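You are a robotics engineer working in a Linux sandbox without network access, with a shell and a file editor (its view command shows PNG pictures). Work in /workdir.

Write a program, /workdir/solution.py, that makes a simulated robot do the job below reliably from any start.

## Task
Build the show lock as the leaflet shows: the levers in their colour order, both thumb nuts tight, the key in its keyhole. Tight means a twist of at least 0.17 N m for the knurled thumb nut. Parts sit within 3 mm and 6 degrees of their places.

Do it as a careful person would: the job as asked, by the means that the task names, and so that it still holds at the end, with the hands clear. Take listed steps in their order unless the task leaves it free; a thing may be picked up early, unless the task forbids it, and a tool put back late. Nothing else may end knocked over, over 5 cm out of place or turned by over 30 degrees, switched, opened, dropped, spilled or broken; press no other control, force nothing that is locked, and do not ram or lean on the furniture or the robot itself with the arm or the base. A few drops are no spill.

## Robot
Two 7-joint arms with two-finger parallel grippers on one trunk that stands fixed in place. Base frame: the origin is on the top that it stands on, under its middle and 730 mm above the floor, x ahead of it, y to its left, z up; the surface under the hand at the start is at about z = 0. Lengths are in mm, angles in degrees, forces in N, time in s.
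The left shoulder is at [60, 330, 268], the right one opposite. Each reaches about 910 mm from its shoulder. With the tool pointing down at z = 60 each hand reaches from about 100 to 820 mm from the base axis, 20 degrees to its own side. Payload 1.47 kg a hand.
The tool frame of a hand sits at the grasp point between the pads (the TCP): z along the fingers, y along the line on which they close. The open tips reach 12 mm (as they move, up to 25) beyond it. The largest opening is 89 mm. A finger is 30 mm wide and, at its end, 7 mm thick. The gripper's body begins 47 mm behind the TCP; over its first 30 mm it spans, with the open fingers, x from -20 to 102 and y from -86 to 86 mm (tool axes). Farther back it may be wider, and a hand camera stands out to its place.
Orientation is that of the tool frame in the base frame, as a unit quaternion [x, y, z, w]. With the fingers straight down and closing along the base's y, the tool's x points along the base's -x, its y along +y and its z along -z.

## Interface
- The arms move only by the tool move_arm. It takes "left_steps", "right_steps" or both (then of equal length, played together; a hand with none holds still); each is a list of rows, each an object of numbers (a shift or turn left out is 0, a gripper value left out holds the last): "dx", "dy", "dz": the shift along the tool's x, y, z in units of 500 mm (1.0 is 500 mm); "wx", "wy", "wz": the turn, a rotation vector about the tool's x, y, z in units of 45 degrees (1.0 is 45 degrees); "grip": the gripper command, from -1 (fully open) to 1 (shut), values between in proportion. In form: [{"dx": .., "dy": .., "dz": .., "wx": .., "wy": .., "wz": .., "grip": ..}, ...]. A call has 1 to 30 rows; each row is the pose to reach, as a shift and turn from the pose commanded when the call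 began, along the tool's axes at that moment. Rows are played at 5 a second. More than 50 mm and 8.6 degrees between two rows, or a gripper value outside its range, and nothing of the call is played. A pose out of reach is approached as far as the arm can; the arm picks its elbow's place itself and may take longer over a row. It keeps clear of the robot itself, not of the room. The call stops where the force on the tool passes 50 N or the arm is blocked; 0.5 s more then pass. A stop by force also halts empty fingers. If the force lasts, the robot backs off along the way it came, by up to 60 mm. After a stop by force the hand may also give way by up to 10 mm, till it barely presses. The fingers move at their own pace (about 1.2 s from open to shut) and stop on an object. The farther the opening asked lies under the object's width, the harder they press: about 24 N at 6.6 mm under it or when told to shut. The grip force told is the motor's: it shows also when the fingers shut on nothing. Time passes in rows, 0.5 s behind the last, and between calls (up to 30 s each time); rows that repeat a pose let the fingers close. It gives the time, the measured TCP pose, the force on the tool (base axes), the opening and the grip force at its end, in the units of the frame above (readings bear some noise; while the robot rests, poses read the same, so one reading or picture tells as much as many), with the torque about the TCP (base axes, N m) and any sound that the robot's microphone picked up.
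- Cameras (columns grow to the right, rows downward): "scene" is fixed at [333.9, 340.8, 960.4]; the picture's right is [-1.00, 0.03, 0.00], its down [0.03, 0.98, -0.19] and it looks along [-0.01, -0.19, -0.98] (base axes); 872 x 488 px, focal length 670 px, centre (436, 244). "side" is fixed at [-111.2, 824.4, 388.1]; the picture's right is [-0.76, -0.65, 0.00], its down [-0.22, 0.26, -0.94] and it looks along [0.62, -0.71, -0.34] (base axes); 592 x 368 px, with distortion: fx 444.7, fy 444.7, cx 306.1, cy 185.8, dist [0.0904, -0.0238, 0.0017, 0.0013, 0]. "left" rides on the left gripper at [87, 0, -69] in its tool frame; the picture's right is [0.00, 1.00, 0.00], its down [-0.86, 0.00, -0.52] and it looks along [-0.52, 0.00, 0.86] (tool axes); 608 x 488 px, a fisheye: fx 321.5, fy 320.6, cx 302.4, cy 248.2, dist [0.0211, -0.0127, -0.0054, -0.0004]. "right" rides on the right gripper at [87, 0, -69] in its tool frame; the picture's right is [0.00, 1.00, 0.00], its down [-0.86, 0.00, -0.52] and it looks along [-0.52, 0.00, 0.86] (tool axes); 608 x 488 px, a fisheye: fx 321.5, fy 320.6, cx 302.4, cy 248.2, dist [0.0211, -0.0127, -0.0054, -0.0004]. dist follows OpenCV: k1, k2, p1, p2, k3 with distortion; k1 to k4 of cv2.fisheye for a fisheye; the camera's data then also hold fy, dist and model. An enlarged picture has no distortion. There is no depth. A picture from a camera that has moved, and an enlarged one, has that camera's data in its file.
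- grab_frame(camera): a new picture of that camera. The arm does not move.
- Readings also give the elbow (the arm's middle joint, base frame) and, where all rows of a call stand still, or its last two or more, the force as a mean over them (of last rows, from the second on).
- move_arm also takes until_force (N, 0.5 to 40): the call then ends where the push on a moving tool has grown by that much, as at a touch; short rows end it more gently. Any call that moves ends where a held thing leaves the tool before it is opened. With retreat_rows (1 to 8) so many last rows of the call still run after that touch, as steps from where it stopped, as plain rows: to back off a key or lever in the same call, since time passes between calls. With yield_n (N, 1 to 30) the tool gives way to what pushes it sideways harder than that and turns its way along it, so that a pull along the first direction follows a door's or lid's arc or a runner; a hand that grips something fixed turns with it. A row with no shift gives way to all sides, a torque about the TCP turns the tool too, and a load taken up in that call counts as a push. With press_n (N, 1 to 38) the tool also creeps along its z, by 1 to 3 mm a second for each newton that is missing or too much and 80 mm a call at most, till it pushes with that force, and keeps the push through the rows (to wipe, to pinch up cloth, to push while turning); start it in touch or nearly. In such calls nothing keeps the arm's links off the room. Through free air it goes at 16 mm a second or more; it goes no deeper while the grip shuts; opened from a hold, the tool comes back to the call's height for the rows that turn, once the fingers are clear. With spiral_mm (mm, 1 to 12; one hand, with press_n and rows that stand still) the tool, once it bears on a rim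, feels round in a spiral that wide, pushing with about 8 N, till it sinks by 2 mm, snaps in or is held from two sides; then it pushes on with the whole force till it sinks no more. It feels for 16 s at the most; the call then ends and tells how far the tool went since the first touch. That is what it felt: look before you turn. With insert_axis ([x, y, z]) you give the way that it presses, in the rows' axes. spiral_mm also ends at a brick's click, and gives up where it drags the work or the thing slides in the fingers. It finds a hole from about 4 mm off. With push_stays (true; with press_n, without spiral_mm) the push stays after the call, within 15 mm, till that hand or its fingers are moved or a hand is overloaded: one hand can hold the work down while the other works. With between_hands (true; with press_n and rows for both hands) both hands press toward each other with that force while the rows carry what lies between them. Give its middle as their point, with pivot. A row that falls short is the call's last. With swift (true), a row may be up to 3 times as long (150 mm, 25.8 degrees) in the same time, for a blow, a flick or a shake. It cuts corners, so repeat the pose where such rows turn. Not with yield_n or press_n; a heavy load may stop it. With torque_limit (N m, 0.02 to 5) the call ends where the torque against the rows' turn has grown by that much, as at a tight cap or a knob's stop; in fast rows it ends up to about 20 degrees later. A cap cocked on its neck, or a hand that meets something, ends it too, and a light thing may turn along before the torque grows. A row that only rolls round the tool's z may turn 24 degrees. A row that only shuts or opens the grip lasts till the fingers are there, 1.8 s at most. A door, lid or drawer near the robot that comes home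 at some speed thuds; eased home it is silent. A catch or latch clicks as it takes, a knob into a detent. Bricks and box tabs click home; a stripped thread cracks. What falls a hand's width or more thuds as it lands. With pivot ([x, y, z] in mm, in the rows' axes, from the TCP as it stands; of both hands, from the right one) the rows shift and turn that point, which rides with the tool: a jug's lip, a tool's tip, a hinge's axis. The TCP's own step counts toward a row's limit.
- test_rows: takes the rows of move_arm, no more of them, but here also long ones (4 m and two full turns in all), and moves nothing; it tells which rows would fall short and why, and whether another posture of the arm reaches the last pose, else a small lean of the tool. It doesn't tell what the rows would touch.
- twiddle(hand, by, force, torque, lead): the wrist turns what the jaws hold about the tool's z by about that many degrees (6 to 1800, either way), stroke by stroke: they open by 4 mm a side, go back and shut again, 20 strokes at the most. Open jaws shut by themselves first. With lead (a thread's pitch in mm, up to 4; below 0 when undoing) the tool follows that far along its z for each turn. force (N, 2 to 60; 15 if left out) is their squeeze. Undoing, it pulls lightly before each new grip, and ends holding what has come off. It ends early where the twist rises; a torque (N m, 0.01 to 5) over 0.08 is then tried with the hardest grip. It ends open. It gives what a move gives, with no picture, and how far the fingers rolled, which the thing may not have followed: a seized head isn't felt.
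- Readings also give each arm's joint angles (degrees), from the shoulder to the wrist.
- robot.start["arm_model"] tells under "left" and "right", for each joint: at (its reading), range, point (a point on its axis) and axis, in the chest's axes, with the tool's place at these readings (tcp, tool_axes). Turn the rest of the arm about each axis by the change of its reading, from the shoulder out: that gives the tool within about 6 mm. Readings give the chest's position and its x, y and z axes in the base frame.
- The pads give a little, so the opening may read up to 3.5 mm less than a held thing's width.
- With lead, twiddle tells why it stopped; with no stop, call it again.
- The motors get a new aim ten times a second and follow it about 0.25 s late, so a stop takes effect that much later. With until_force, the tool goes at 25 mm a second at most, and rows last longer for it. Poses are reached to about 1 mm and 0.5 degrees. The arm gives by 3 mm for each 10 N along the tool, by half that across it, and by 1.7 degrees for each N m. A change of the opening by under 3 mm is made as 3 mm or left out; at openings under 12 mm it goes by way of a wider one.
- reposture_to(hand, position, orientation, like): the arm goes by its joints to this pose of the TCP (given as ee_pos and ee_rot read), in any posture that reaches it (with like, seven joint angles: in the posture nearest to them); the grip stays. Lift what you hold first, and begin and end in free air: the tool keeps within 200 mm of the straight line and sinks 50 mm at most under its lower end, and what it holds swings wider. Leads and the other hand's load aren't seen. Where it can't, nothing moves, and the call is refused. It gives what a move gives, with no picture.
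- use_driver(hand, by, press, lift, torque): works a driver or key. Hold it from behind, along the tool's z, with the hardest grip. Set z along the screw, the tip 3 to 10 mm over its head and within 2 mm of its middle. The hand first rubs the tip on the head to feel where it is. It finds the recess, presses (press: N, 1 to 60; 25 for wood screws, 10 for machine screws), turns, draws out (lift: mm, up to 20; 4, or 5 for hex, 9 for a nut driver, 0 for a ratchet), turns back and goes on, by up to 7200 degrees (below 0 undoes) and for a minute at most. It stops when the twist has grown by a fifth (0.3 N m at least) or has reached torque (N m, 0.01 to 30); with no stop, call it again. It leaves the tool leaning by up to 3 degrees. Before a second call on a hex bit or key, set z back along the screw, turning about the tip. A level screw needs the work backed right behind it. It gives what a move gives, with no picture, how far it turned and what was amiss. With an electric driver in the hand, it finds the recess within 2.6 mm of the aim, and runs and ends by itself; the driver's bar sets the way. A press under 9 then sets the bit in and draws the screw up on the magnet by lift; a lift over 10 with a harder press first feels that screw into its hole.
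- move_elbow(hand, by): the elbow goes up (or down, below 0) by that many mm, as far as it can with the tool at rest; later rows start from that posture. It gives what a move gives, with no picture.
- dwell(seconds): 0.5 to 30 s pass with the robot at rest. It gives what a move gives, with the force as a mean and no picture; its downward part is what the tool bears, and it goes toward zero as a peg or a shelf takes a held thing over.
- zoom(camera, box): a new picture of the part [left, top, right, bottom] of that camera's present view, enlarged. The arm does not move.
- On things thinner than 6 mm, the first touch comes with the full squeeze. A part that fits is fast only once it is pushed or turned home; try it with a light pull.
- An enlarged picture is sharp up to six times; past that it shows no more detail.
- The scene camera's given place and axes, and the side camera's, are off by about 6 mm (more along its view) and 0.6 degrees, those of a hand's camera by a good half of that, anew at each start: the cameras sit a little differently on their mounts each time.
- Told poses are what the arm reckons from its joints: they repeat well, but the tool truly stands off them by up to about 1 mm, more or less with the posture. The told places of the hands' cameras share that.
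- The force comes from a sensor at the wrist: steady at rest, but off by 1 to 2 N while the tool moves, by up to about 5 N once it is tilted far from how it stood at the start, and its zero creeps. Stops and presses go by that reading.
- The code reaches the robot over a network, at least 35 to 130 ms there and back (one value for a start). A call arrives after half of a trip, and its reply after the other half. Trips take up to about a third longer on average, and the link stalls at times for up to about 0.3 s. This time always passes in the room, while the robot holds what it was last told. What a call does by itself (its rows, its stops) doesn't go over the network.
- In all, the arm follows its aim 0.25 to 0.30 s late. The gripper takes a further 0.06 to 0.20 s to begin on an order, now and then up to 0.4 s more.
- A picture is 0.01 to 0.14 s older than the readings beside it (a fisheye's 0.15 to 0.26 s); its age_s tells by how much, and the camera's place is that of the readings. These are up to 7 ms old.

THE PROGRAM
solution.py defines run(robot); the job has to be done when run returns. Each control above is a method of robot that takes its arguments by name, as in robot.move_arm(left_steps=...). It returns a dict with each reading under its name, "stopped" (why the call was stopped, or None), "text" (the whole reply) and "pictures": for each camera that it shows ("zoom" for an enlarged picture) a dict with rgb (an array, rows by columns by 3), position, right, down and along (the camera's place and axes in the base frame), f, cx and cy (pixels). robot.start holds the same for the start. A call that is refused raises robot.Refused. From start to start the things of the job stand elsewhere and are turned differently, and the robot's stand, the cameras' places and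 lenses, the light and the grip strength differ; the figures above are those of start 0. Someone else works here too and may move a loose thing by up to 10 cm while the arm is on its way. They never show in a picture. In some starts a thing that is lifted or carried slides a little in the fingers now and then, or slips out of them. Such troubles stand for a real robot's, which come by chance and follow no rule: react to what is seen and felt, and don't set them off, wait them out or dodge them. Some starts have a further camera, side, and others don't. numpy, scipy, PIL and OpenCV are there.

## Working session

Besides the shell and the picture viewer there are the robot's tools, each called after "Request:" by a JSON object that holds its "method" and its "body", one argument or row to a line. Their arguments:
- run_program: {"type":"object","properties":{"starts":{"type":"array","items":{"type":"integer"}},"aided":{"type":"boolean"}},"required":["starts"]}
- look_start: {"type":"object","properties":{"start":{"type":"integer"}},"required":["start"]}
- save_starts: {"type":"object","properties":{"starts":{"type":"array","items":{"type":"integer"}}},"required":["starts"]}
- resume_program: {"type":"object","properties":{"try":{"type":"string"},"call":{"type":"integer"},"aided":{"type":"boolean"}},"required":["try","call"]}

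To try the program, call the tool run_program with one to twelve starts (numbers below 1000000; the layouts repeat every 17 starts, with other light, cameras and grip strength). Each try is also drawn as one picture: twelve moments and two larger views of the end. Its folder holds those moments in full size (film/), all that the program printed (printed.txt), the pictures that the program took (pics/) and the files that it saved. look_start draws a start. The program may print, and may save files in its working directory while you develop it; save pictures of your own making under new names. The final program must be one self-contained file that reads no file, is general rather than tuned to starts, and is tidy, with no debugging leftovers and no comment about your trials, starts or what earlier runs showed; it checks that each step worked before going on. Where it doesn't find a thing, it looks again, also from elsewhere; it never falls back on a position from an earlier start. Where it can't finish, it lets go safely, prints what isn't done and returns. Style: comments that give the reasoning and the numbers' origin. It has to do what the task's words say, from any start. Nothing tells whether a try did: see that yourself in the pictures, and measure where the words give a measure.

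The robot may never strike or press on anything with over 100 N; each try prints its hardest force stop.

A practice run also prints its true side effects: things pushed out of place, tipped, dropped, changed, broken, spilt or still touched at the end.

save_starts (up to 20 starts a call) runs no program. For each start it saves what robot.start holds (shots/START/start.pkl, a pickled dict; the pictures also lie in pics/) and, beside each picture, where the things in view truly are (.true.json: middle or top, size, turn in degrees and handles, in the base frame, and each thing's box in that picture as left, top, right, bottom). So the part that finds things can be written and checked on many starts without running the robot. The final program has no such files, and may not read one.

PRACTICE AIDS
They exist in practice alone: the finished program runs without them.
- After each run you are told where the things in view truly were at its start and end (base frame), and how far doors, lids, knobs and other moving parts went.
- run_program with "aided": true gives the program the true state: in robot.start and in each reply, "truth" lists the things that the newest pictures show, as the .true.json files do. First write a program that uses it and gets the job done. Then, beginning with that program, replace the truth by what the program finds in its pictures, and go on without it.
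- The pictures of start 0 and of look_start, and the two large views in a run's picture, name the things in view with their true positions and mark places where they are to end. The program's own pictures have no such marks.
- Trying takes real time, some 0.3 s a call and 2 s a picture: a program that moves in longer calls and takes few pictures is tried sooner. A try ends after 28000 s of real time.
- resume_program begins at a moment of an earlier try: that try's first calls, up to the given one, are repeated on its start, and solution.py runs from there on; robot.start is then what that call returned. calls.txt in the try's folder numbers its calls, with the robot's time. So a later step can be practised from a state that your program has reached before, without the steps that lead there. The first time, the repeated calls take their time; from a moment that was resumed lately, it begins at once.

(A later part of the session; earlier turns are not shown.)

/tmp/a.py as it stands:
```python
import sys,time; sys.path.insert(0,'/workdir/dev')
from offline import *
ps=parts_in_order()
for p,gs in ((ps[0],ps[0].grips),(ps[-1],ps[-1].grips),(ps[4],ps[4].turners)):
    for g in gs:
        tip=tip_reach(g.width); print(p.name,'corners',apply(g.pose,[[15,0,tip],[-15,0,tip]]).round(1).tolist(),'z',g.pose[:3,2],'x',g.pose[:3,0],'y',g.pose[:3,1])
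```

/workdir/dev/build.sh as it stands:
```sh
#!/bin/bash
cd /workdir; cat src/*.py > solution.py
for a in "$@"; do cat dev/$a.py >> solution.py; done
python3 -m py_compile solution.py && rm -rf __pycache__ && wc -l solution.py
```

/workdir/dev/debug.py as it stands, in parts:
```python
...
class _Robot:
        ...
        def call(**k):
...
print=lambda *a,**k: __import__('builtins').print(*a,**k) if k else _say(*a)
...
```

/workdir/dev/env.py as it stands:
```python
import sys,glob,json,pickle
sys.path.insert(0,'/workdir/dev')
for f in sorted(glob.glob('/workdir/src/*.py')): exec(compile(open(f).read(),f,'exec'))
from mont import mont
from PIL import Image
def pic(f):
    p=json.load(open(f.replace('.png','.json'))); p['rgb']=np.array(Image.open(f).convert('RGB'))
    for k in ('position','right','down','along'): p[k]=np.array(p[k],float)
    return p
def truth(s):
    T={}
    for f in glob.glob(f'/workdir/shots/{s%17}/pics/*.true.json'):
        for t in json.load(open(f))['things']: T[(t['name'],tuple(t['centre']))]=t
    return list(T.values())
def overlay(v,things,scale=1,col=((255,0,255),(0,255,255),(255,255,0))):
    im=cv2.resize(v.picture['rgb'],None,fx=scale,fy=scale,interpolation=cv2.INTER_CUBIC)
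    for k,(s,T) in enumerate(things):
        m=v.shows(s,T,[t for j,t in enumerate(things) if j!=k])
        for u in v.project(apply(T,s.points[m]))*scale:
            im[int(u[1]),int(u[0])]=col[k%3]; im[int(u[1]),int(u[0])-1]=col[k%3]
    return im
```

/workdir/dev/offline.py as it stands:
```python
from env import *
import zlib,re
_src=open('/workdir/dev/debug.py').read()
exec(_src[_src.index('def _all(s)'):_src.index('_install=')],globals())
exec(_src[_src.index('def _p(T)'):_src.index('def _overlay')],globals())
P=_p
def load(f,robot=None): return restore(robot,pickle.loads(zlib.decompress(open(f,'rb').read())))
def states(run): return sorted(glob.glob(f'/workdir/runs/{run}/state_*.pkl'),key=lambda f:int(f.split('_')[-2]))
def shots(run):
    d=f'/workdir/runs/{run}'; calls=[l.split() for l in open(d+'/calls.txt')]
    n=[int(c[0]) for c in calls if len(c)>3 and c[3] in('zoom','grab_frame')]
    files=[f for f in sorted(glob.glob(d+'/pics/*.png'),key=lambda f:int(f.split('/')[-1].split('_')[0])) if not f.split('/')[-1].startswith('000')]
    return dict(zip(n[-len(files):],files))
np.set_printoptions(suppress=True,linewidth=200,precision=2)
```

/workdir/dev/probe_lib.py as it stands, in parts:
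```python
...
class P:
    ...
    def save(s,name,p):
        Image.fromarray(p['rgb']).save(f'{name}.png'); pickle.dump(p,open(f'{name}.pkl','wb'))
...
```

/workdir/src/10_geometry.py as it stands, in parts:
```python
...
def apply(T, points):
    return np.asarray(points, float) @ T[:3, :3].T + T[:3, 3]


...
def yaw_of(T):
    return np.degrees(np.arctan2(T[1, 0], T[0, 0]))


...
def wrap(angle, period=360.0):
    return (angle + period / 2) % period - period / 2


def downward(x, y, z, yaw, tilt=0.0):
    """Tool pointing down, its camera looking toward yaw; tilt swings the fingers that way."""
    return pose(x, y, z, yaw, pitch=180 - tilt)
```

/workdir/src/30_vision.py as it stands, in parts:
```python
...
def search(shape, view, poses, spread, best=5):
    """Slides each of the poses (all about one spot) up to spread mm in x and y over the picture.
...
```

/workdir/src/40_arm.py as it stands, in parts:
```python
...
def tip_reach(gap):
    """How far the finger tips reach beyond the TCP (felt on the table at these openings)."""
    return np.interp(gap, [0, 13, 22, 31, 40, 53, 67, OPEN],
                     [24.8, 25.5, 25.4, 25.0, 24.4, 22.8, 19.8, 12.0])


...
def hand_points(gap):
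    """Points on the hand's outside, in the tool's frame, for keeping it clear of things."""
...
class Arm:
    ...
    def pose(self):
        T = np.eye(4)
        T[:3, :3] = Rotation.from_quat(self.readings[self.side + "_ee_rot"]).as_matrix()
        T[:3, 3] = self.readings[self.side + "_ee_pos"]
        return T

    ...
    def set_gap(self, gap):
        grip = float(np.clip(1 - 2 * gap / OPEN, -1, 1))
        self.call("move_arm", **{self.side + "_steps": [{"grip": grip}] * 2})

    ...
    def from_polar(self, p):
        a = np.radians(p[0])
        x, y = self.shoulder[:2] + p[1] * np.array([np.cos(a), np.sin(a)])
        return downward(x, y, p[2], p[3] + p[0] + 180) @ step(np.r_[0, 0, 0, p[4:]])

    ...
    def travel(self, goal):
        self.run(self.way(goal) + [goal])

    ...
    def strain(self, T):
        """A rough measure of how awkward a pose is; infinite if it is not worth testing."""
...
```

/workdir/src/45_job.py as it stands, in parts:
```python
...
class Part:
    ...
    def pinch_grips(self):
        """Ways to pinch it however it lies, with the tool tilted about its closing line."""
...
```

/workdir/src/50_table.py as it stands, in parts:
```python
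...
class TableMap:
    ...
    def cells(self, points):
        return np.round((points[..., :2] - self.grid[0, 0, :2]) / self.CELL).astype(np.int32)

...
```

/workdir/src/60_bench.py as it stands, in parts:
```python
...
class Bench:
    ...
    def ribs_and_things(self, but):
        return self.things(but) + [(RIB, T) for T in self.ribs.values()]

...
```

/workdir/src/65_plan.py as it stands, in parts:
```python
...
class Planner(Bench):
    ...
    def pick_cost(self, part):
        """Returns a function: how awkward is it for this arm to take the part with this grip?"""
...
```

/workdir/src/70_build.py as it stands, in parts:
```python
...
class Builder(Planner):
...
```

```bash
cd /workdir; ls runs/015_start14/ | grep -v "^o" | head -30; ls shots/14/pics; python3 - <<'EOF'
from PIL import Image
ims=[Image.open(f'/workdir/shots/{s}/pics/000_scene.png').convert('RGB') for s in (14,7)]
W=Image.new('RGB',(872,976))
for i,im in enumerate(ims): W.paste(im,(0,488*i))
W.save('/tmp/k.png')
EOF
```

```text
calls.txt
film
film.png
log.txt
pics
printed.txt
solution.py
state_132_bolt.pkl
state_162_sleeve.pkl
state_195_follower.pkl
state_227_red.pkl
state_259_blue.pkl
state_288_gold.pkl
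state_318_green.pkl
state_347_purple.pkl
state_375_collar.pkl
state_403_cover.pkl
state_436_nut.pkl
state_447_nut.pkl
state_458_nut.pkl
state_469_nut.pkl
state_480_nut.pkl
state_491_nut.pkl
state_502_nut.pkl
state_513_nut.pkl
state_524_nut.pkl
state_535_nut.pkl
state_546_nut.pkl
state_557_nut.pkl
state_70_latch.pkl
000_left.json
000_left.png
000_left.true.json
000_right.json
000_right.png
000_right.true.json
000_scene.json
000_scene.png
000_scene.true.json
000_side.json
000_side.png
000_side.true.json
```

View /workdir/start0/pics/000_side.png

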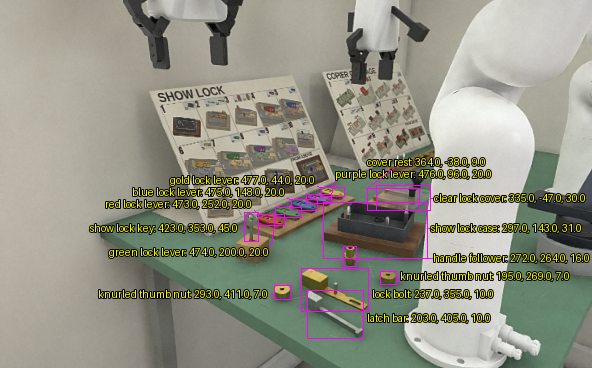

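View /tmp/k.png

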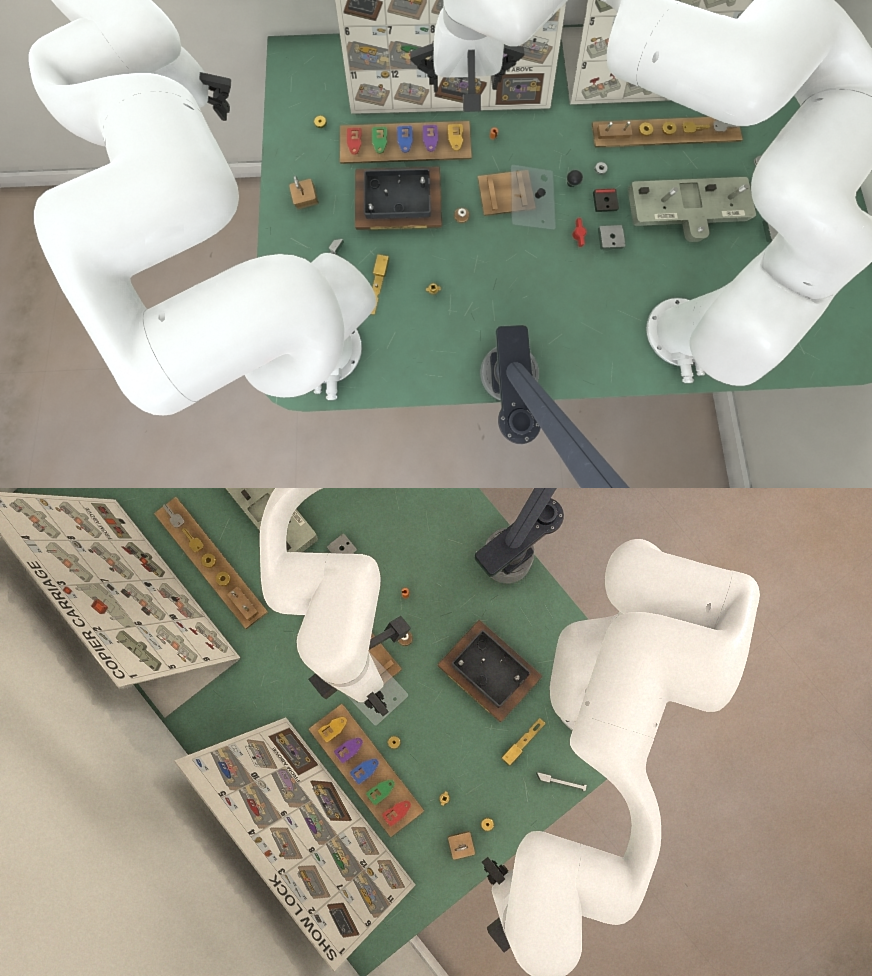

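```bash
cd /workdir; python3 - <<'EOF'
import pickle,json
s=pickle.load(open('shots/14/start.pkl','rb'))
print(json.dumps(s['arm_model'])[:2500])
for k in range(17):
    s=pickle.load(open(f'shots/{k}/start.pkl','rb')); print(k,s['chest position'],s['arm_model']['left']['point'][0],s['chest axes'][0])
EOF
grep -h "test:" runs/015_start*/log.txt | sed 's/.*(row [0-9]*: //; s/; short.*//; s/;.*//' | sort | uniq -c | sort -rn | head; cat dev/probe_lib.py | head -60
```

```text
{"left": {"at": [-44.04, -18.59, 16.69, 127.76, 5.57, 70.13, 149.94], "range": [[-175.0, 175.0], [-116.0, 118.0], [-175.0, 175.0], [-3.0, 181.0], [-175.0, 175.0], [-95.0, 178.0], [-175.0, 175.0]], "point": [[60.0, 330.0, 0.0], [60.0, 330.0, 0.0], [-7.1, 265.1, 277.8], [37.6, 287.4, 293.8], [342.9, 455.4, 250.2], [342.9, 455.4, 250.2], [408.7, 493.5, 153.3]], "axis": [[0.0, 0.0, -1.0], [-0.6951, 0.7189, 0.0], [0.2291, 0.2216, -0.9478], [-0.4701, 0.8778, 0.0916], [-0.8142, -0.4714, 0.3391], [-0.501, 0.8655, 0.0003], [-0.0007, -0.0007, 1.0]], "slides": [false, false, false, false, false, false, false], "tcp": [408.8, 493.6, 3.5], "tool_axes": [[-1.0, 0.0, -0.0007], [0.0, 1.0, 0.0007], [0.0007, 0.0007, -1.0]]}, "right": {"at": [41.01, 16.86, 4.28, 92.18, -1.34, 71.0, -134.42], "range": [[-175.0, 175.0], [-116.0, 118.0], [-175.0, 175.0], [-3.0, 181.0], [-175.0, 175.0], [-95.0, 178.0], [-175.0, 175.0]], "point": [[60.0, -330.0, 0.0], [60.0, -330.0, 0.0], [124.1, -274.2, 280.4], [159.4, -238.4, 265.2], [405.2, 9.5, 227.0], [405.2, 9.5, 227.0], [458.4, 63.7, 130.0]], "axis": [[0.0, 0.0, 1.0], [-0.6561, 0.7546, 0.0], [0.2189, 0.1904, 0.957], [-0.7083, 0.7056, 0.0217], [0.6623, 0.6748, -0.3255], [-0.7138, 0.7004, -0.0004], [0.0003, -0.0002, -1.0]], "slides": [false, false, false, false, false, false, false], "tcp":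 [458.5, 63.7, -19.8], "tool_axes": [[-1.0, 0.0007, -0.0003], [0.0007, 1.0, -0.0002], [0.0003, -0.0002, -1.0]]}}
0 [0.1, -0.2, 268.0] [60.0, 330.0, 0.0] [1.0, 0.0004, 0.0]
1 [0.1, -0.0, 268.0] [60.0, 330.0, 0.0] [1.0, 0.0, 0.0]
2 [-0.0, -0.0, 268.0] [60.0, 330.0, 0.0] [1.0, 0.0004, 0.0]
3 [0.1, -0.2, 268.1] [60.0, 330.0, 0.0] [1.0, 0.0, 0.0]
4 [0.0, -0.2, 268.0] [60.0, 330.0, 0.0] [1.0, 0.0, 0.0]
5 [-0.1, -0.1, 268.0] [60.0, 330.0, 0.0] [1.0, 0.0004, 0.0]
6 [-0.1, -0.0, 267.9] [60.0, 330.0, 0.0] [1.0, 0.0004, 0.0]
7 [-0.0, -0.0, 268.1] [60.0, 330.0, 0.0] [1.0, 0.0004, 0.0]
8 [-0.1, 0.1, 268.0] [60.0, 330.0, 0.0] [1.0, 0.0, 0.0]
9 [-0.1, -0.1, 268.1] [60.0, 330.0, 0.0] [1.0, 0.0004, 0.0]
10 [-0.1, 0.1, 267.8] [60.0, 330.0, 0.0] [1.0, 0.0004, 0.0]
11 [-0.0, 0.2, 268.0] [60.0, 330.0, 0.0] [1.0, 0.0004, 0.0]
12 [0.1, 0.1, 268.1] [60.0, 330.0, 0.0] [1.0, 0.0004, 0.0]
13 [-0.2, -0.0, 268.0] [60.0, 330.0, 0.0] [1.0, 0.0, 0.0]
14 [-0.0, -0.0, 268.0] [60.0, 330.0, 0.0] [1.0, 0.0, 0.0]
15 [-0.1, -0.1, 268.1] [60.0, 330.0, 0.0] [1.0, 0.0004, 0.0]
16 [0.0, -0.1, 268.0] [60.0, 330.0, 0.0] [1.0, 0.0004, 0.0]
    398 the arm would meet the robot's body
     47 the arm would meet the other arm
     21 joint 2, 4 at its end (1 is at the shoulder)
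     14 the arm is stretched
      7 the arm would meet the other 
      7 the a
      4 the arm would meet th
      4 the arm would
      4 the arm is stretc
      3 the arm would mee
import numpy as np, pickle, json, time
from scipy.spatial.transform import Rotation as Rot
from PIL import Image
import cv2

def down(yaw):
    return Rot.from_euler('z',yaw,degrees=True)*Rot.from_quat([0,1,0,0])
CAM_P=np.array([86.5,0,-69.5])
CAM_R=np.array([[0,1,0],[-0.8556,0,-0.5176],[-0.5176,0,0.8556]]).T
def project(p,X):
    d=np.atleast_2d(X)-p['position']
    x,y,z=d@p['right'],d@p['down'],d@p['along']
    if p.get('model')=='fisheye':
        r=np.hypot(x,y)+1e-9; th=np.arctan2(r,z); k=p['dist']
        td=th*(1+k[0]*th**2+k[1]*th**4+k[2]*th**6+k[3]*th**8)
        return np.c_[p['cx']+p['f']*td*x/r,p['cy']+p['fy']*td*y/r]
    return np.c_[p['cx']+p['f']*x/z,p['cy']+p['f']*y/z]
class P:
    def __init__(s,robot):
        s.r=robot; s.last=robot.start; s.pic={}
    def save(s,name,p):
        Image.fromarray(p['rgb']).save(f'{name}.png'); pickle.dump(p,open(f'{name}.pkl','wb'))
    def repo(s,hand,pos,R,like=None):
        kw={} if like is None else {'like':like}
        s.last=s.r.reposture_to(hand=hand,position=[float(v) for v in pos],orientation=[float(v) for v in R.as_quat()],**kw)
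        return s.last
    def view(s,hand,target,dist,yaw,tilt=0):
        # camera looks at target from dist; tilt 0 = straight down
        R=down(yaw)*Rot.from_euler('y',31.17-tilt,degrees=True)
        al=R.apply(CAM_R[:,2])
        pos=np.array(target)-al*dist-R.apply(CAM_P)
        return s.repo(hand,pos,R)
    def zoom(s,hand,name,target,z):
        if hand not in s.pic or True:
            l=s.last; R=Rot.from_quat(l[hand+'_ee_rot']); M=R.as_matrix()@CAM_R
            p=dict(s.r.start['pictures'][hand]); p['position']=np.array(l[hand+'_ee_pos'])+R.apply(CAM_P)
            p['right'],p['down'],p['along']=M.T
        u,v=project(p,target)[0]; w,h=304/z,244/z
        r=s.r.zoom(camera=hand,box=[float(u-w),float(v-h),float(u+w),float(v+h)])
        q=r['pictures']['zoom']; s.save(name,q)
        return q,r

class Kin:
    def __init__(s,m,chest):
        s.at=np.array(m['at']); s.pt=np.array(m['point'])+chest; s.ax=np.array(m['axis']); s.ax/=np.linalg.norm(s.ax,axis=1)[:,None]
        s.tcp=np.array(m['tcp'])+chest; s.R=Rot.from_matrix(np.array(m['tool_axes']).T).as_matrix(); s.rng=np.array(m['range'])
    def fk(s,q):
        R=np.eye(3);t=np.zeros(3);P=[];A=[]
        for i in range(7):
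            P.append(R@s.pt[i]+t);A.append(R@s.ax[i])
            Q=cv2.Rodrigues(s.ax[i]*np.radians(q[i]-s.at[i]))[0]
            t=R@(s.pt[i]-Q@s.pt[i])+t;R=R@Q
        return R@s.tcp+t,R@s.R,np.array(P),np.array(A)
    def ik(s,pos,R,q):
        q=np.array(q,float)
        for it in range(200):
            p,M,P,A=s.fk(q)
            e=np.r_[(pos-p)/200,cv2.Rodrigues(R@M.T)[0].ravel()]
            J=np.vstack([np.cross(A,p-P).T/200,A.T])
            Ji=J.T@np.linalg.inv(J@J.T+1e-3*np.eye(6))
```

```bash
cd /workdir/dev; cat > t11.py <<'EOF'
from offline import *
b=load(states(sys.argv[1])[-1])
p=[q for q in b.parts if q not in b.done][0]
print(p.name,P(p.pose),[ (q.name,P(q.pose)) for q in b.parts if q.name=='nut'])
cost=b.pick_cost(p)
room=b.map.room(b.ribs_and_things(p),45)
base=np.array([60,330]); toward=np.degrees(np.arctan2(*(base-p.pose[:2,3])[::-1]))
rows=[]
for g in p.pinch_grips():
    T=p.pose@g.pose; yaw=wrap(yaw_of(T)+180-toward); tilt=np.degrees(np.arcsin(T[2,0]))
    pts=hand_points(g.width+10); m=room(np.vstack([apply(T,pts),apply(T@pose(z=-40),pts)]))
    bad=[tuple(q.round()) for q in pts if room(apply(T,q)[None])<0][:2]
    if (abs(yaw)<31 and tilt<-10) or (abs(yaw)>150 and tilt>10): print(f'yaw {yaw:.0f} tilt {-tilt:.0f} pen {g.penalty:.1f} strain {b.left.strain(T):.1f} margin {m} cost {cost(b.left,g):.1f}',bad)
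im=np.dstack([b.map.free*200]*3).astype(np.uint8); 
c=b.map.cells(p.pose[:3,3]); cv2.circle(im,tuple(int(v) for v in c),5,(255,0,0),1); c=b.map.cells(np.array([60,330.])); cv2.circle(im,tuple(int(v) for v in c),32,(0,255,0),1)
Image.fromarray(im).save('/tmp/k.png')
EOF
python3 t11.py 015_start14 | sed 's/np.float64//g'
```

```text
nut (136.5,380.8,0.0 y4.1 l0.0) [('nut', '(136.5,380.8,0.0 y4.1 l0.0)'), ('nut', '(526.3,349.7,0.0 y-2.8 l0.1)')]
yaw 166 tilt -15 pen 4.0 strain 9.9 margin -1 cost inf [((68.0), (0.0), (-72.0)), ((87.0), (0.0), (-57.0))]
yaw 166 tilt -15 pen 3.7 strain 10.8 margin -1 cost inf [((68.0), (0.0), (-72.0)), ((87.0), (0.0), (-57.0))]
yaw 166 tilt -30 pen 5.5 strain 3.2 margin -1 cost inf [((87.0), (0.0), (-57.0)), ((105.0), (0.0), (-66.0))]
yaw 166 tilt -45 pen 7.1 strain 3.3 margin 2 cost 8.0 []
yaw 166 tilt -55 pen 7.9 strain 3.3 margin 4 cost 7.3 []
yaw -174 tilt -15 pen 4.0 strain 10.5 margin -1 cost inf [((68.0), (0.0), (-72.0)), ((87.0), (0.0), (-57.0))]
yaw -174 tilt -15 pen 3.7 strain 11.5 margin -1 cost inf [((15.0), (16.0), (25.0)), ((68.0), (0.0), (-72.0))]
yaw -174 tilt -30 pen 5.5 strain 3.9 margin -1 cost inf [((87.0), (0.0), (-57.0)), ((105.0), (0.0), (-66.0))]
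yaw -174 tilt -45 pen 7.1 strain 4.0 margin 4 cost 8.0 []
yaw -174 tilt -55 pen 7.9 strain 4.0 margin 6 cost 7.3 []
yaw -154 tilt -15 pen 4.0 strain 9.0 margin -1 cost inf [((68.0), (0.0), (-72.0)), ((87.0), (0.0), (-57.0))]
yaw -154 tilt -15 pen 3.7 strain 9.7 margin -1 cost inf [((15.0), (16.0), (25.0)), ((15.0), (24.0), (25.0))]
yaw -154 tilt -30 pen 5.5 strain 2.2 margin -1 cost inf [((15.0), (16.0), (25.0)), ((15.0), (24.0), (25.0))]
yaw -154 tilt -45 pen 7.1 strain 2.1 margin -1 cost inf [((15.0), (24.0), (25.0)), ((105.0), (22.0), (-66.0))]
yaw -154 tilt -55 pen 7.9 strain 2.1 margin -1 cost inf [((15.0), (24.0), (25.0))]
yaw -14 tilt 15 pen 4.0 strain 6.7 margin -1 cost inf [((-56.0), (22.0), (-76.0))]
yaw -14 tilt 15 pen 3.7 strain 7.7 margin -1 cost inf [((-15.0), (16.0), (25.0)), ((-15.0), (24.0), (25.0))]
yaw -14 tilt 25 pen 4.9 strain 2.4 margin -1 cost inf [((-15.0), (16.0), (25.0)), ((-15.0), (24.0), (25.0))]
yaw -14 tilt 35 pen 6.0 strain 0.0 margin 0 cost 5.4 []
yaw 6 tilt 15 pen 4.0 strain 6.6 margin -1 cost inf [((-56.0), (0.0), (-76.0)), ((-56.0), (-0.0), (-76.0))]
yaw 6 tilt 15 pen 3.7 strain 7.6 margin -1 cost inf [((-56.0), (0.0), (-76.0)), ((-56.0), (0.0), (-116.0))]
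yaw 6 tilt 25 pen 4.9 strain 2.3 margin 0 cost 7.6 []
yaw 6 tilt 35 pen 6.0 strain 0.0 margin 2 cost 4.7 []
yaw 26 tilt 15 pen 4.0 strain 7.0 margin -1 cost inf [((-56.0), (-22.0), (-76.0))]
yaw 26 tilt 15 pen 3.7 strain 8.1 margin -1 cost inf [((-56.0), (0.0), (-76.0)), ((-15.0), (-16.0), (25.0))]
yaw 26 tilt 25 pen 4.9 strain 2.9 margin -1 cost inf [((-15.0), (-16.0), (25.0)), ((-15.0), (-24.0), (25.0))]
yaw 26 tilt 35 pen 6.0 strain 0.1 margin -1 cost inf [((-15.0), (-16.0), (25.0)), ((-15.0), (-24.0), (25.0))]
```

```bash
cd /workdir; cat > dev/p_reach.py <<'EOF'

import re,pickle
CASES={0:(297,143),1:(277,305),2:(327,168),3:(220,153),4:(267,154),5:(314,161),6:(318,158),7:(173,157),8:(276,131),9:(284,137),10:(216,118),11:(355,130),12:(277,167),13:(242,117),14:(349,191),15:(264,111),16:(347,174)}
def layout(robot):
    c=[t for t in robot.start['truth'] if 'lock case' in t['name']][0]; c=c.get('centre') or c.get('middle')
    return min(CASES,key=lambda k:np.hypot(CASES[k][0]-c[0],CASES[k][1]-c[1]))
def sweep(arm,beta,phi,tilt,z,gap):
    u=np.array([np.cos(np.radians(beta)),np.sin(np.radians(beta))]); base=np.array([60,330.])
    def at(r,zz=z): return downward(*(base+r*u),zz,beta+180+phi,tilt)@pose(z=5-tip_reach(gap))
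    way=arm.way(at(230,z+60)); keep=np.unique(np.linspace(0,len(way)-1,10).round().astype(int))
    rs=np.linspace(230,60,18)
    try: t=arm.call('test_rows',**arm.rows([way[i] for i in keep]+[at(r) for r in rs]))['text']
    except Trouble as e: return None,'refused '+str(e)[:50],''
    m=re.search(r'\(row (\d+): (.*?); short by ([\d.]+) mm and ([\d.]+)',t)
    if not m: return 60,'ok',t
    k=int(m[1])-1-len(keep)
    return (rs[k]+float(m[3]) if k>=0 else 999),m[2],t
def run(robot):
    b=Builder(robot); L=layout(robot); out=open('probe.txt','w')
    job={11:('left',33,33,55),13:('left',-47,33,55),16:('left',33,88,55),2:('right',-55,33,55),3:('right',-55,33,110),4:('right',-55,33,10),5:('right',-20,33,55),6:('right',-20,33,110),0:('right',-90,33,55)}[L]
    side,beta,gap,park=job; arm=getattr(b,side)
    if side=='left':
        b.park(b.right); arm.travel(arm.from_polar([beta,370,300,0,0,0,0]))
    else:
        b.left.travel(b.left.from_polar([park,400,430,0,0,0,0])); arm.travel(arm.from_polar([50,400,300,0,0,0,0]))
    arm.set_gap(gap)
    print(job,b.left.joints,b.right.joints,file=out)
    tilts=(-65,-55,-45,-35,-25,-15,0,15,25,35,42); texts=[]
    print('phi  ',*[f'{t:5d}' for t in tilts],file=out)
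    for phi in range(-150,181,30):
        row=[]
        for tilt in tilts:
            r,why,t=sweep(arm,beta,phi,tilt,9,gap); texts.append((phi,tilt,r,t))
            row.append('  ref' if r is None else f'{r:4.0f}'+('b' if 'body' in why else 'o' if 'other' in why else 'j' if 'joint' in why else 's' if 'stretch' in why else ' '))
        print(f'{phi:5d}',*row,file=out,flush=True)
    pickle.dump(texts,open('texts.pkl','wb'))
EOF
dev/build.sh p_reach; python3 - <<'EOF'
import json;print(json.load(open('/workdir/shots/3/pics/000_scene.true.json'))['things'][0])
EOF
```

```text
1929 solution.py
{'name': 'show lock case', 'centre': [220.0, 153.0, 31.0], 'size': [170.0, 124.0, 62.0], 'yaw': -7.0, 'tilt': 0, 'foot_top_z': [0.0, 62.0], 'box': [352, 218, 438, 317]}
```

Request:
{"method": "run_program", "body": {
  "starts": [11,13,16,2,3,4,5,6,0],
  "aided": true
}}

```text
start 11: the program ran to its end; ended at 22 s after 136 calls; force stops 0; side effects: none; picture: runs/016_start11/film.png
truly, at the start (base frame, mm): show lock case middle [355.0, 130.0, 31.0], turned 90.0 degrees; lock bolt middle [203.0, -6.0, 10.0], turned 99.0 degrees; red lock lever middle [478.0, 215.0, 20.0], turned 0.0 degrees; blue lock lever middle [478.0, 111.0, 20.0], turned 0.0 degrees; gold lock lever middle [478.0, 7.0, 20.0], turned 0.0 degrees; green lock lever middle [478.0, 163.0, 20.0], turned 0.0 degrees; purple lock lever middle [478.0, 59.0, 20.0], turned 0.0 degrees; pivot collar middle [139.0, 90.0, 21.0], turned -122.0 degrees; latch bar middle [293.0, 307.0, 10.0], turned 69.0 degrees; handle follower middle [265.0, -164.0, 16.0], turned 115.0 degrees; keyway sleeve middle [275.0, -42.0, 12.0], turned -8.0 degrees; clear lock cover middle [413.0, -75.0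, 30.0], turned 50.0 degrees; show lock key middle [437.0, 320.0, 45.0], turned -119.0 degrees; knurled thumb nut middle [193.0, 110.0, 7.0], turned -60.0 degrees; knurled thumb nut middle [362.0, 257.0, 7.0], turned -20.0 degrees; key block middle [434.0, 321.0, 15.0], turned -119.0 degrees
truly, at the end (base frame, mm): show lock case middle [355.0, 130.0, 31.0], turned 90.0 degrees; lock bolt middle [203.0, -6.0, 10.0], turned 99.0 degrees; red lock lever middle [478.0, 215.0, 20.0], turned 0.0 degrees; blue lock lever middle [478.0, 111.0, 20.0], turned 0.0 degrees; gold lock lever middle [478.0, 7.0, 20.0], turned 0.0 degrees; green lock lever middle [478.0, 163.0, 20.0], turned 0.0 degrees; purple lock lever middle [478.0, 59.0, 20.0], turned 0.0 degrees; pivot collar middle [139.0, 90.0, 21.0], turned -122.0 degrees; latch bar middle [293.0, 307.0, 10.0], turned 69.0 degrees; handle follower middle [265.0, -164.0, 16.0], turned 115.0 degrees; keyway sleeve middle [275.0, -42.0, 12.0], turned -8.0 degrees; clear lock cover middle [413.0, -75.0, 30.0], turned 50.0 degrees; show lock key middle [437.0, 320.0, 45.0], turned -119.0 degrees; knurled thumb nut middle [193.0, 110.0, 7.0], turned -60.0 degrees; knurled thumb nut middle [362.0, 257.0, 7.0], turned -20.0 degrees; brass pattern key middle [474.0, -478.0, 19.0], turned -90.0 degrees

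start 13: the program ran to its end; ended at 22 s after 135 calls; force stops 0; side effects: none; picture: runs/016_start13/film.png
truly, at the start (base frame, mm): show lock case middle [242.0, 117.0, 31.0], turned -179.0 degrees; lock bolt middle [296.0, 230.0, 10.0], turned -171.0 degrees; red lock lever middle [487.0, 219.0, 20.0], turned 0.0 degrees; blue lock lever middle [487.0, 115.0, 20.0], turned 0.0 degrees; gold lock lever middle [487.0, 11.0, 20.0], turned 0.0 degrees; green lock lever middle [487.0, 167.0, 20.0], turned 0.0 degrees; purple lock lever middle [487.0, 63.0, 20.0], turned 0.0 degrees; pivot collar middle [235.0, -60.0, 21.0], turned -120.0 degrees; latch bar middle [327.0, 316.0, 10.0], turned 164.0 degrees; handle follower middle [118.0, 70.0, 16.0], turned 101.0 degrees; keyway sleeve middle [172.0, -55.0, 12.0], turned -73.0 degrees; clear lock cover middle [376.0, -79.0, 30.0], turned 87.0 degrees; show lock key middle [488.0, 298.0, 45.0], turned -113.0 degrees; knurled thumb nut middle [416.0, 364.0, 7.0], turned 52.0 degrees; knurled thumb nut middle [412.0, 163.0, 7.0], turned 20.0 degrees; show lock leaflet middle [646.0, 75.0, 133.0], turned -90.0 degrees
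truly, at the end (base frame, mm): show lock case middle [242.0, 117.0, 31.0], turned -179.0 degrees; lock bolt middle [296.0, 230.0, 10.0], turned -171.0 degrees; red lock lever middle [487.0, 219.0, 20.0], turned 0.0 degrees; blue lock lever middle [487.0, 115.0, 20.0], turned 0.0 degrees; gold lock lever middle [487.0, 11.0, 20.0], turned 0.0 degrees; green lock lever middle [487.0, 167.0, 20.0], turned 0.0 degrees; purple lock lever middle [487.0, 63.0, 20.0], turned 0.0 degrees; pivot collar middle [235.0, -60.0, 21.0], turned -120.0 degrees; latch bar middle [327.0, 316.0, 10.0], turned 164.0 degrees; handle follower middle [118.0, 70.0, 16.0], turned 101.0 degrees; keyway sleeve middle [172.0, -55.0, 12.0], turned -73.0 degrees; clear lock cover middle [376.0, -79.0, 30.0], turned 87.0 degrees; show lock key middle [488.0, 298.0, 45.0], turned -113.0 degrees; knurled thumb nut middle [416.0, 364.0, 7.0], turned 52.0 degrees; knurled thumb nut middle [412.0, 163.0, 7.0], turned 20.0 degrees; brass pattern key middle [474.0, -478.0, 19.0], turned -90.0 degrees

start 16: the program ran to its end; ended at 21 s after 136 calls; force stops 0; side effects: none; picture: runs/016_start16/film.png
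truly, at the start (base frame, mm): show lock case middle [347.0, 174.0, 31.0], turned -91.0 degrees; lock bolt middle [221.0, 138.0, 10.0], turned 108.0 degrees; red lock lever middle [467.0, 273.0, 20.0], turned 0.0 degrees; blue lock lever middle [467.0, 169.0, 20.0], turned 0.0 degrees; gold lock lever middle [468.0, 65.0, 20.0], turned 0.0 degrees; green lock lever middle [467.0, 221.0, 20.0], turned 0.0 degrees; purple lock lever middle [467.0, 117.0, 20.0], turned 0.0 degrees; pivot collar middle [192.0, 31.0, 21.0], turned -65.0 degrees; latch bar middle [280.0, 390.0, 10.0], turned -133.0 degrees; handle follower middle [291.0, -22.0, 16.0], turned 21.0 degrees; keyway sleeve middle [119.0, 49.0, 12.0], turned 33.0 degrees; clear lock cover middle [420.0, -43.0, 26.0], turned 129.0 degrees; show lock key middle [474.0, 363.0, 45.0], turned -109.0 degrees; knurled thumb nut middle [559.0, 375.0, 7.0], turned 145.0 degrees; knurled thumb nut middle [301.0, 318.0, 7.0], turned 103.0 degrees; key block middle [472.0, 364.0, 15.0], turned -109.0 degrees
truly, at the end (base frame, mm): show lock case middle [347.0, 174.0, 31.0], turned -91.0 degrees; lock bolt middle [221.0, 138.0, 10.0], turned 108.0 degrees; red lock lever middle [467.0, 273.0, 20.0], turned 0.0 degrees; blue lock lever middle [467.0, 169.0, 20.0], turned 0.0 degrees; gold lock lever middle [468.0, 65.0, 20.0], turned 0.0 degrees; green lock lever middle [467.0, 221.0, 20.0], turned 0.0 degrees; purple lock lever middle [467.0, 117.0, 20.0], turned 0.0 degrees; pivot collar middle [192.0, 31.0, 21.0], turned -65.0 degrees; latch bar middle [280.0, 390.0, 10.0], turned -133.0 degrees; handle follower middle [291.0, -22.0, 16.0], turned 21.0 degrees; keyway sleeve middle [119.0, 49.0, 12.0], turned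 33.0 degrees; clear lock cover middle [420.0, -43.0, 26.0], turned 129.0 degrees; show lock key middle [474.0, 363.0, 45.0], turned -109.0 degrees; knurled thumb nut middle [559.0, 375.0, 7.0], turned 145.0 degrees; knurled thumb nut middle [301.0, 318.0, 7.0], turned 103.0 degrees; uncut steel key middle [474.0, -492.0, 19.0], turned -90.0 degrees

start 2: the program ran to its end; ended at 27 s after 135 calls; force stops 0; side effects: none; picture: runs/016_start2/film.png
truly, at the start (base frame, mm): show lock case middle [327.0, 168.0, 31.0], turned -92.0 degrees; lock bolt middle [281.0, 314.0, 10.0], turned -19.0 degrees; red lock lever middle [472.0, 271.0, 20.0], turned 0.0 degrees; blue lock lever middle [472.0, 167.0, 20.0], turned 0.0 degrees; gold lock lever middle [473.0, 64.0, 20.0], turned -2.0 degrees; green lock lever middle [472.0, 219.0, 20.0], turned 0.0 degrees; purple lock lever middle [472.0, 115.0, 20.0], turned 0.0 degrees; pivot collar middle [269.0, 35.0, 21.0], turned -58.0 degrees; latch bar middle [171.0, 409.0, 10.0], turned 41.0 degrees; handle follower middle [146.0, 153.0, 16.0], turned 40.0 degrees; keyway sleeve middle [223.0, 138.0, 12.0], turned -17.0 degrees; clear lock cover middle [432.0, -19.0, 25.0], turned -71.0 degrees; show lock key middle [485.0, 351.0, 45.0], turned -88.0 degrees; knurled thumb nut middle [460.0, 432.0, 7.0], turned 80.0 degrees; knurled thumb nut middle [356.0, 401.0, 7.0], turned 48.0 degrees; cover rest middle [369.0, -18.0, 9.0], turned -90.0 degrees
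truly, at the end (base frame, mm): show lock case middle [327.0, 168.0, 31.0], turned -92.0 degrees; lock bolt middle [281.0, 314.0, 10.0], turned -19.0 degrees; red lock lever middle [472.0, 271.0, 20.0], turned 0.0 degrees; blue lock lever middle [472.0, 167.0, 20.0], turned 0.0 degrees; gold lock lever middle [473.0, 64.0, 20.0], turned -2.0 degrees; green lock lever middle [472.0, 219.0, 20.0], turned 0.0 degrees; purple lock lever middle [472.0, 115.0, 20.0], turned 0.0 degrees; pivot collar middle [269.0, 35.0, 21.0], turned -58.0 degrees; latch bar middle [171.0, 409.0, 10.0], turned 41.0 degrees; handle follower middle [146.0, 153.0, 16.0], turned 40.0 degrees; keyway sleeve middle [223.0, 138.0, 12.0], turned -17.0 degrees; clear lock cover middle [432.0, -19.0, 25.0], turned -71.0 degrees; show lock key middle [485.0, 351.0, 45.0], turned -88.0 degrees; knurled thumb nut middle [460.0, 432.0, 7.0], turned 80.0 degrees; knurled thumb nut middle [356.0, 401.0, 7.0], turned 48.0 degrees; cover rest middle [369.0, -18.0, 9.0], turned -90.0 degrees

start 3: the program ran to its end; ended at 27 s after 136 calls; force stops 0; side effects: none; picture: runs/016_start3/film.png
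truly, at the start (base frame, mm): show lock case middle [220.0, 153.0, 31.0], turned -7.0 degrees; lock bolt middle [212.0, 304.0, 10.0], turned -3.0 degrees; red lock lever middle [478.0, 265.0, 20.0], turned 0.0 degrees; blue lock lever middle [478.0, 161.0, 20.0], turned 0.0 degrees; gold lock lever middle [478.0, 57.0, 20.0], turned 0.0 degrees; green lock lever middle [478.0, 213.0, 20.0], turned 0.0 degrees; purple lock lever middle [478.0, 109.0, 20.0], turned 0.0 degrees; pivot collar middle [250.0, 21.0, 21.0], turned -88.0 degrees; latch bar middle [328.0, 395.0, 10.0], turned 69.0 degrees; handle follower middle [236.0, -110.0, 16.0], turned -118.0 degrees; keyway sleeve middle [209.0, 48.0, 12.0], turned 95.0 degrees; clear lock cover middle [358.0, -59.0, 30.0], turned -88.0 degrees; show lock key middle [480.0, 363.0, 45.0], turned -109.0 degrees; knurled thumb nut middle [386.0, 425.0, 7.0], turned -146.0 degrees; knurled thumb nut middle [381.0, 178.0, 7.0], turned 17.0 degrees; key block middle [477.0, 364.0, 15.0], turned -109.0 degrees
truly, at the end (base frame, mm): show lock case middle [220.0, 153.0, 31.0], turned -7.0 degrees; lock bolt middle [212.0, 304.0, 10.0], turned -3.0 degrees; red lock lever middle [478.0, 265.0, 20.0], turned 0.0 degrees; blue lock lever middle [478.0, 161.0, 20.0], turned 0.0 degrees; gold lock lever middle [478.0, 57.0, 20.0], turned 0.0 degrees; green lock lever middle [478.0, 213.0, 20.0], turned 0.0 degrees; purple lock lever middle [478.0, 109.0, 20.0], turned 0.0 degrees; pivot collar middle [250.0, 21.0, 21.0], turned -88.0 degrees; latch bar middle [328.0, 395.0, 10.0], turned 69.0 degrees; handle follower middle [236.0, -110.0, 16.0], turned -118.0 degrees; keyway sleeve middle [209.0, 48.0, 12.0], turned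 95.0 degrees; clear lock cover middle [358.0, -59.0, 30.0], turned -88.0 degrees; show lock key middle [480.0, 363.0, 45.0], turned -109.0 degrees; knurled thumb nut middle [386.0, 425.0, 7.0], turned -146.0 degrees; knurled thumb nut middle [381.0, 178.0, 7.0], turned 17.0 degrees; cover rest middle [358.0, -59.0, 9.0], turned -88.0 degrees

start 4: the program ran to its end; ended at 36 s after 136 calls; force stops 0; side effects: none; picture: runs/016_start4/film.png
truly, at the start (base frame, mm): show lock case middle [267.0, 154.0, 31.0], turned 82.0 degrees; lock bolt middle [215.0, 333.0, 10.0], turned -178.0 degrees; red lock lever middle [478.0, 265.0, 20.0], turned 0.0 degrees; blue lock lever middle [478.0, 161.0, 20.0], turned 0.0 degrees; gold lock lever middle [478.0, 57.0, 20.0], turned 0.0 degrees; green lock lever middle [478.0, 213.0, 20.0], turned 0.0 degrees; purple lock lever middle [478.0, 109.0, 20.0], turned 0.0 degrees; pivot collar middle [387.0, 119.0, 21.0], turned -106.0 degrees; latch bar middle [121.0, 102.0, 10.0], turned 90.0 degrees; handle follower middle [263.0, -57.0, 16.0], turned -8.0 degrees; keyway sleeve middle [442.0, -86.0, 12.0], turned -19.0 degrees; clear lock cover middle [343.0, -61.0, 30.0], turned -94.0 degrees; show lock key middle [420.0, 390.0, 45.0], turned -81.0 degrees; knurled thumb nut middle [332.0, 307.0, 7.0], turned -117.0 degrees; knurled thumb nut middle [291.0, 412.0, 7.0], turned 154.0 degrees; key block middle [417.0, 390.0, 15.0], turned -81.0 degrees
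truly, at the end (base frame, mm): show lock case middle [267.0, 154.0, 31.0], turned 82.0 degrees; lock bolt middle [215.0, 333.0, 10.0], turned -178.0 degrees; red lock lever middle [478.0, 265.0, 20.0], turned 0.0 degrees; blue lock lever middle [478.0, 161.0, 20.0], turned 0.0 degrees; gold lock lever middle [478.0, 57.0, 20.0], turned 0.0 degrees; green lock lever middle [478.0, 213.0, 20.0], turned 0.0 degrees; purple lock lever middle [478.0, 109.0, 20.0], turned 0.0 degrees; pivot collar middle [387.0, 119.0, 21.0], turned -106.0 degrees; latch bar middle [121.0, 102.0, 10.0], turned 90.0 degrees; handle follower middle [263.0, -57.0, 16.0], turned -8.0 degrees; keyway sleeve middle [442.0, -86.0, 12.0], turned -19.0 degrees; clear lock cover middle [343.0, -61.0, 30.0], turned -94.0 degrees; show lock key middle [420.0, 390.0, 45.0], turned -81.0 degrees; knurled thumb nut middle [332.0, 307.0, 7.0], turned -117.0 degrees; knurled thumb nut middle [291.0, 412.0, 7.0], turned 154.0 degrees; cover rest middle [343.0, -61.0, 9.0], turned -94.0 degrees

start 5: the program ran to its end; ended at 24 s after 135 calls; force stops 0; side effects: none; picture: runs/016_start5/film.png
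truly, at the start (base frame, mm): show lock case middle [314.0, 161.0, 31.0], turned -90.0 degrees; lock bolt middle [292.0, 308.0, 10.0], turned 10.0 degrees; red lock lever middle [478.0, 265.0, 20.0], turned 0.0 degrees; blue lock lever middle [478.0, 161.0, 20.0], turned 0.0 degrees; gold lock lever middle [478.0, 57.0, 20.0], turned 0.0 degrees; green lock lever middle [478.0, 213.0, 20.0], turned 0.0 degrees; purple lock lever middle [478.0, 109.0, 20.0], turned 0.0 degrees; pivot collar middle [188.0, 67.0, 21.0], turned -127.0 degrees; latch bar middle [205.0, 372.0, 10.0], turned 165.0 degrees; handle follower middle [193.0, -45.0, 16.0], turned 33.0 degrees; keyway sleeve middle [408.0, 60.0, 12.0], turned -165.0 degrees; clear lock cover middle [473.0, -46.0, 12.0], turned -102.0 degrees; show lock key middle [363.0, 421.0, 45.0], turned -114.0 degrees; knurled thumb nut middle [506.0, 363.0, 7.0], turned 64.0 degrees; knurled thumb nut middle [191.0, 275.0, 7.0], turned -107.0 degrees; key block middle [361.0, 422.0, 15.0], turned -114.0 degrees
truly, at the end (base frame, mm): show lock case middle [314.0, 161.0, 31.0], turned -90.0 degrees; lock bolt middle [292.0, 308.0, 10.0], turned 10.0 degrees; red lock lever middle [478.0, 265.0, 20.0], turned 0.0 degrees; blue lock lever middle [478.0, 161.0, 20.0], turned 0.0 degrees; gold lock lever middle [478.0, 57.0, 20.0], turned 0.0 degrees; green lock lever middle [478.0, 213.0, 20.0], turned 0.0 degrees; purple lock lever middle [478.0, 109.0, 20.0], turned 0.0 degrees; pivot collar middle [188.0, 67.0, 21.0], turned -127.0 degrees; latch bar middle [205.0, 372.0, 10.0], turned 165.0 degrees; handle follower middle [193.0, -45.0, 16.0], turned 33.0 degrees; keyway sleeve middle [408.0, 60.0, 12.0], turned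 -165.0 degrees; clear lock cover middle [473.0, -46.0, 12.0], turned -102.0 degrees; show lock key middle [363.0, 421.0, 45.0], turned -114.0 degrees; knurled thumb nut middle [506.0, 363.0, 7.0], turned 64.0 degrees; knurled thumb nut middle [191.0, 275.0, 7.0], turned -107.0 degrees; cover rest middle [374.0, -24.0, 9.0], turned -90.0 degrees

start 6: the program ran to its end; ended at 22 s after 135 calls; force stops 0; side effects: none; picture: runs/016_start6/film.png
truly, at the start (base frame, mm): show lock case middle [318.0, 158.0, 31.0], turned -93.0 degrees; lock bolt middle [172.0, 254.0, 10.0], turned 13.0 degrees; red lock lever middle [478.0, 265.0, 20.0], turned 0.0 degrees; blue lock lever middle [478.0, 161.0, 20.0], turned 0.0 degrees; gold lock lever middle [478.0, 57.0, 20.0], turned 0.0 degrees; green lock lever middle [478.0, 213.0, 20.0], turned 0.0 degrees; purple lock lever middle [478.0, 109.0, 20.0], turned 0.0 degrees; pivot collar middle [173.0, 117.0, 21.0], turned -117.0 degrees; latch bar middle [199.0, 317.0, 10.0], turned -12.0 degrees; handle follower middle [135.0, 64.0, 16.0], turned 31.0 degrees; keyway sleeve middle [243.0, 35.0, 12.0], turned -38.0 degrees; clear lock cover middle [426.0, -65.0, 25.0], turned -168.0 degrees; show lock key middle [472.0, 392.0, 45.0], turned -86.0 degrees; knurled thumb nut middle [352.0, 340.0, 7.0], turned -103.0 degrees; knurled thumb nut middle [413.0, 359.0, 7.0], turned -90.0 degrees; key block middle [469.0, 392.0, 15.0], turned -86.0 degrees
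truly, at the end (base frame, mm): show lock case middle [318.0, 158.0, 31.0], turned -93.0 degrees; lock bolt middle [172.0, 254.0, 10.0], turned 13.0 degrees; red lock lever middle [478.0, 265.0, 20.0], turned 0.0 degrees; blue lock lever middle [478.0, 161.0, 20.0], turned 0.0 degrees; gold lock lever middle [478.0, 57.0, 20.0], turned 0.0 degrees; green lock lever middle [478.0, 213.0, 20.0], turned 0.0 degrees; purple lock lever middle [478.0, 109.0, 20.0], turned 0.0 degrees; pivot collar middle [173.0, 117.0, 21.0], turned -117.0 degrees; latch bar middle [199.0, 317.0, 10.0], turned -12.0 degrees; handle follower middle [135.0, 64.0, 16.0], turned 31.0 degrees; keyway sleeve middle [243.0, 35.0, 12.0], turned -38.0 degrees; clear lock cover middle [426.0, -65.0, 25.0], turned -168.0 degrees; show lock key middle [472.0, 392.0, 45.0], turned -86.0 degrees; knurled thumb nut middle [352.0, 340.0, 7.0], turned -103.0 degrees; knurled thumb nut middle [413.0, 359.0, 7.0], turned -90.0 degrees; cover rest middle [360.0, -42.0, 9.0], turned -73.0 degrees

start 0: the program ran to its end; ended at 25 s after 135 calls; force stops 0; side effects: none; picture: runs/016_start0/film.png
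truly, at the start (base frame, mm): show lock case middle [297.0, 143.0, 31.0], turned 17.0 degrees; lock bolt middle [237.0, 355.0, 10.0], turned 2.0 degrees; red lock lever middle [473.0, 252.0, 20.0], turned 1.0 degrees; blue lock lever middle [475.0, 148.0, 20.0], turned 1.0 degrees; gold lock lever middle [477.0, 44.0, 20.0], turned 1.0 degrees; green lock lever middle [474.0, 200.0, 20.0], turned 1.0 degrees; purple lock lever middle [476.0, 96.0, 20.0], turned 1.0 degrees; pivot collar middle [249.0, -11.0, 21.0], turned -89.0 degrees; latch bar middle [203.0, 405.0, 10.0], turned -4.0 degrees; handle follower middle [272.0, 264.0, 16.0], turned 77.0 degrees; keyway sleeve middle [98.0, 82.0, 12.0], turned -179.0 degrees; clear lock cover middle [335.0, -47.0, 30.0], turned 93.0 degrees; show lock key middle [423.0, 353.0, 45.0], turned -74.0 degrees; knurled thumb nut middle [293.0, 411.0, 7.0], turned 116.0 degrees; knurled thumb nut middle [195.0, 269.0, 7.0], turned -70.0 degrees; cover rest middle [364.0, -38.0, 9.0], turned -84.0 degrees
truly, at the end (base frame, mm): show lock case middle [297.0, 143.0, 31.0], turned 17.0 degrees; lock bolt middle [237.0, 355.0, 10.0], turned 2.0 degrees; red lock lever middle [473.0, 252.0, 20.0], turned 1.0 degrees; blue lock lever middle [475.0, 148.0, 20.0], turned 1.0 degrees; gold lock lever middle [477.0, 44.0, 20.0], turned 1.0 degrees; green lock lever middle [474.0, 200.0, 20.0], turned 1.0 degrees; purple lock lever middle [476.0, 96.0, 20.0], turned 1.0 degrees; pivot collar middle [249.0, -11.0, 21.0], turned -89.0 degrees; latch bar middle [203.0, 405.0, 10.0], turned -4.0 degrees; handle follower middle [272.0, 264.0, 16.0], turned 77.0 degrees; keyway sleeve middle [98.0, 82.0, 12.0], turned -179.0 degrees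; clear lock cover middle [335.0, -47.0, 30.0], turned 93.0 degrees; show lock key middle [423.0, 353.0, 45.0], turned -74.0 degrees; knurled thumb nut middle [293.0, 411.0, 7.0], turned 116.0 degrees; knurled thumb nut middle [195.0, 269.0, 7.0], turned -70.0 degrees; cover rest middle [364.0, -38.0, 9.0], turned -84.0 degrees
```

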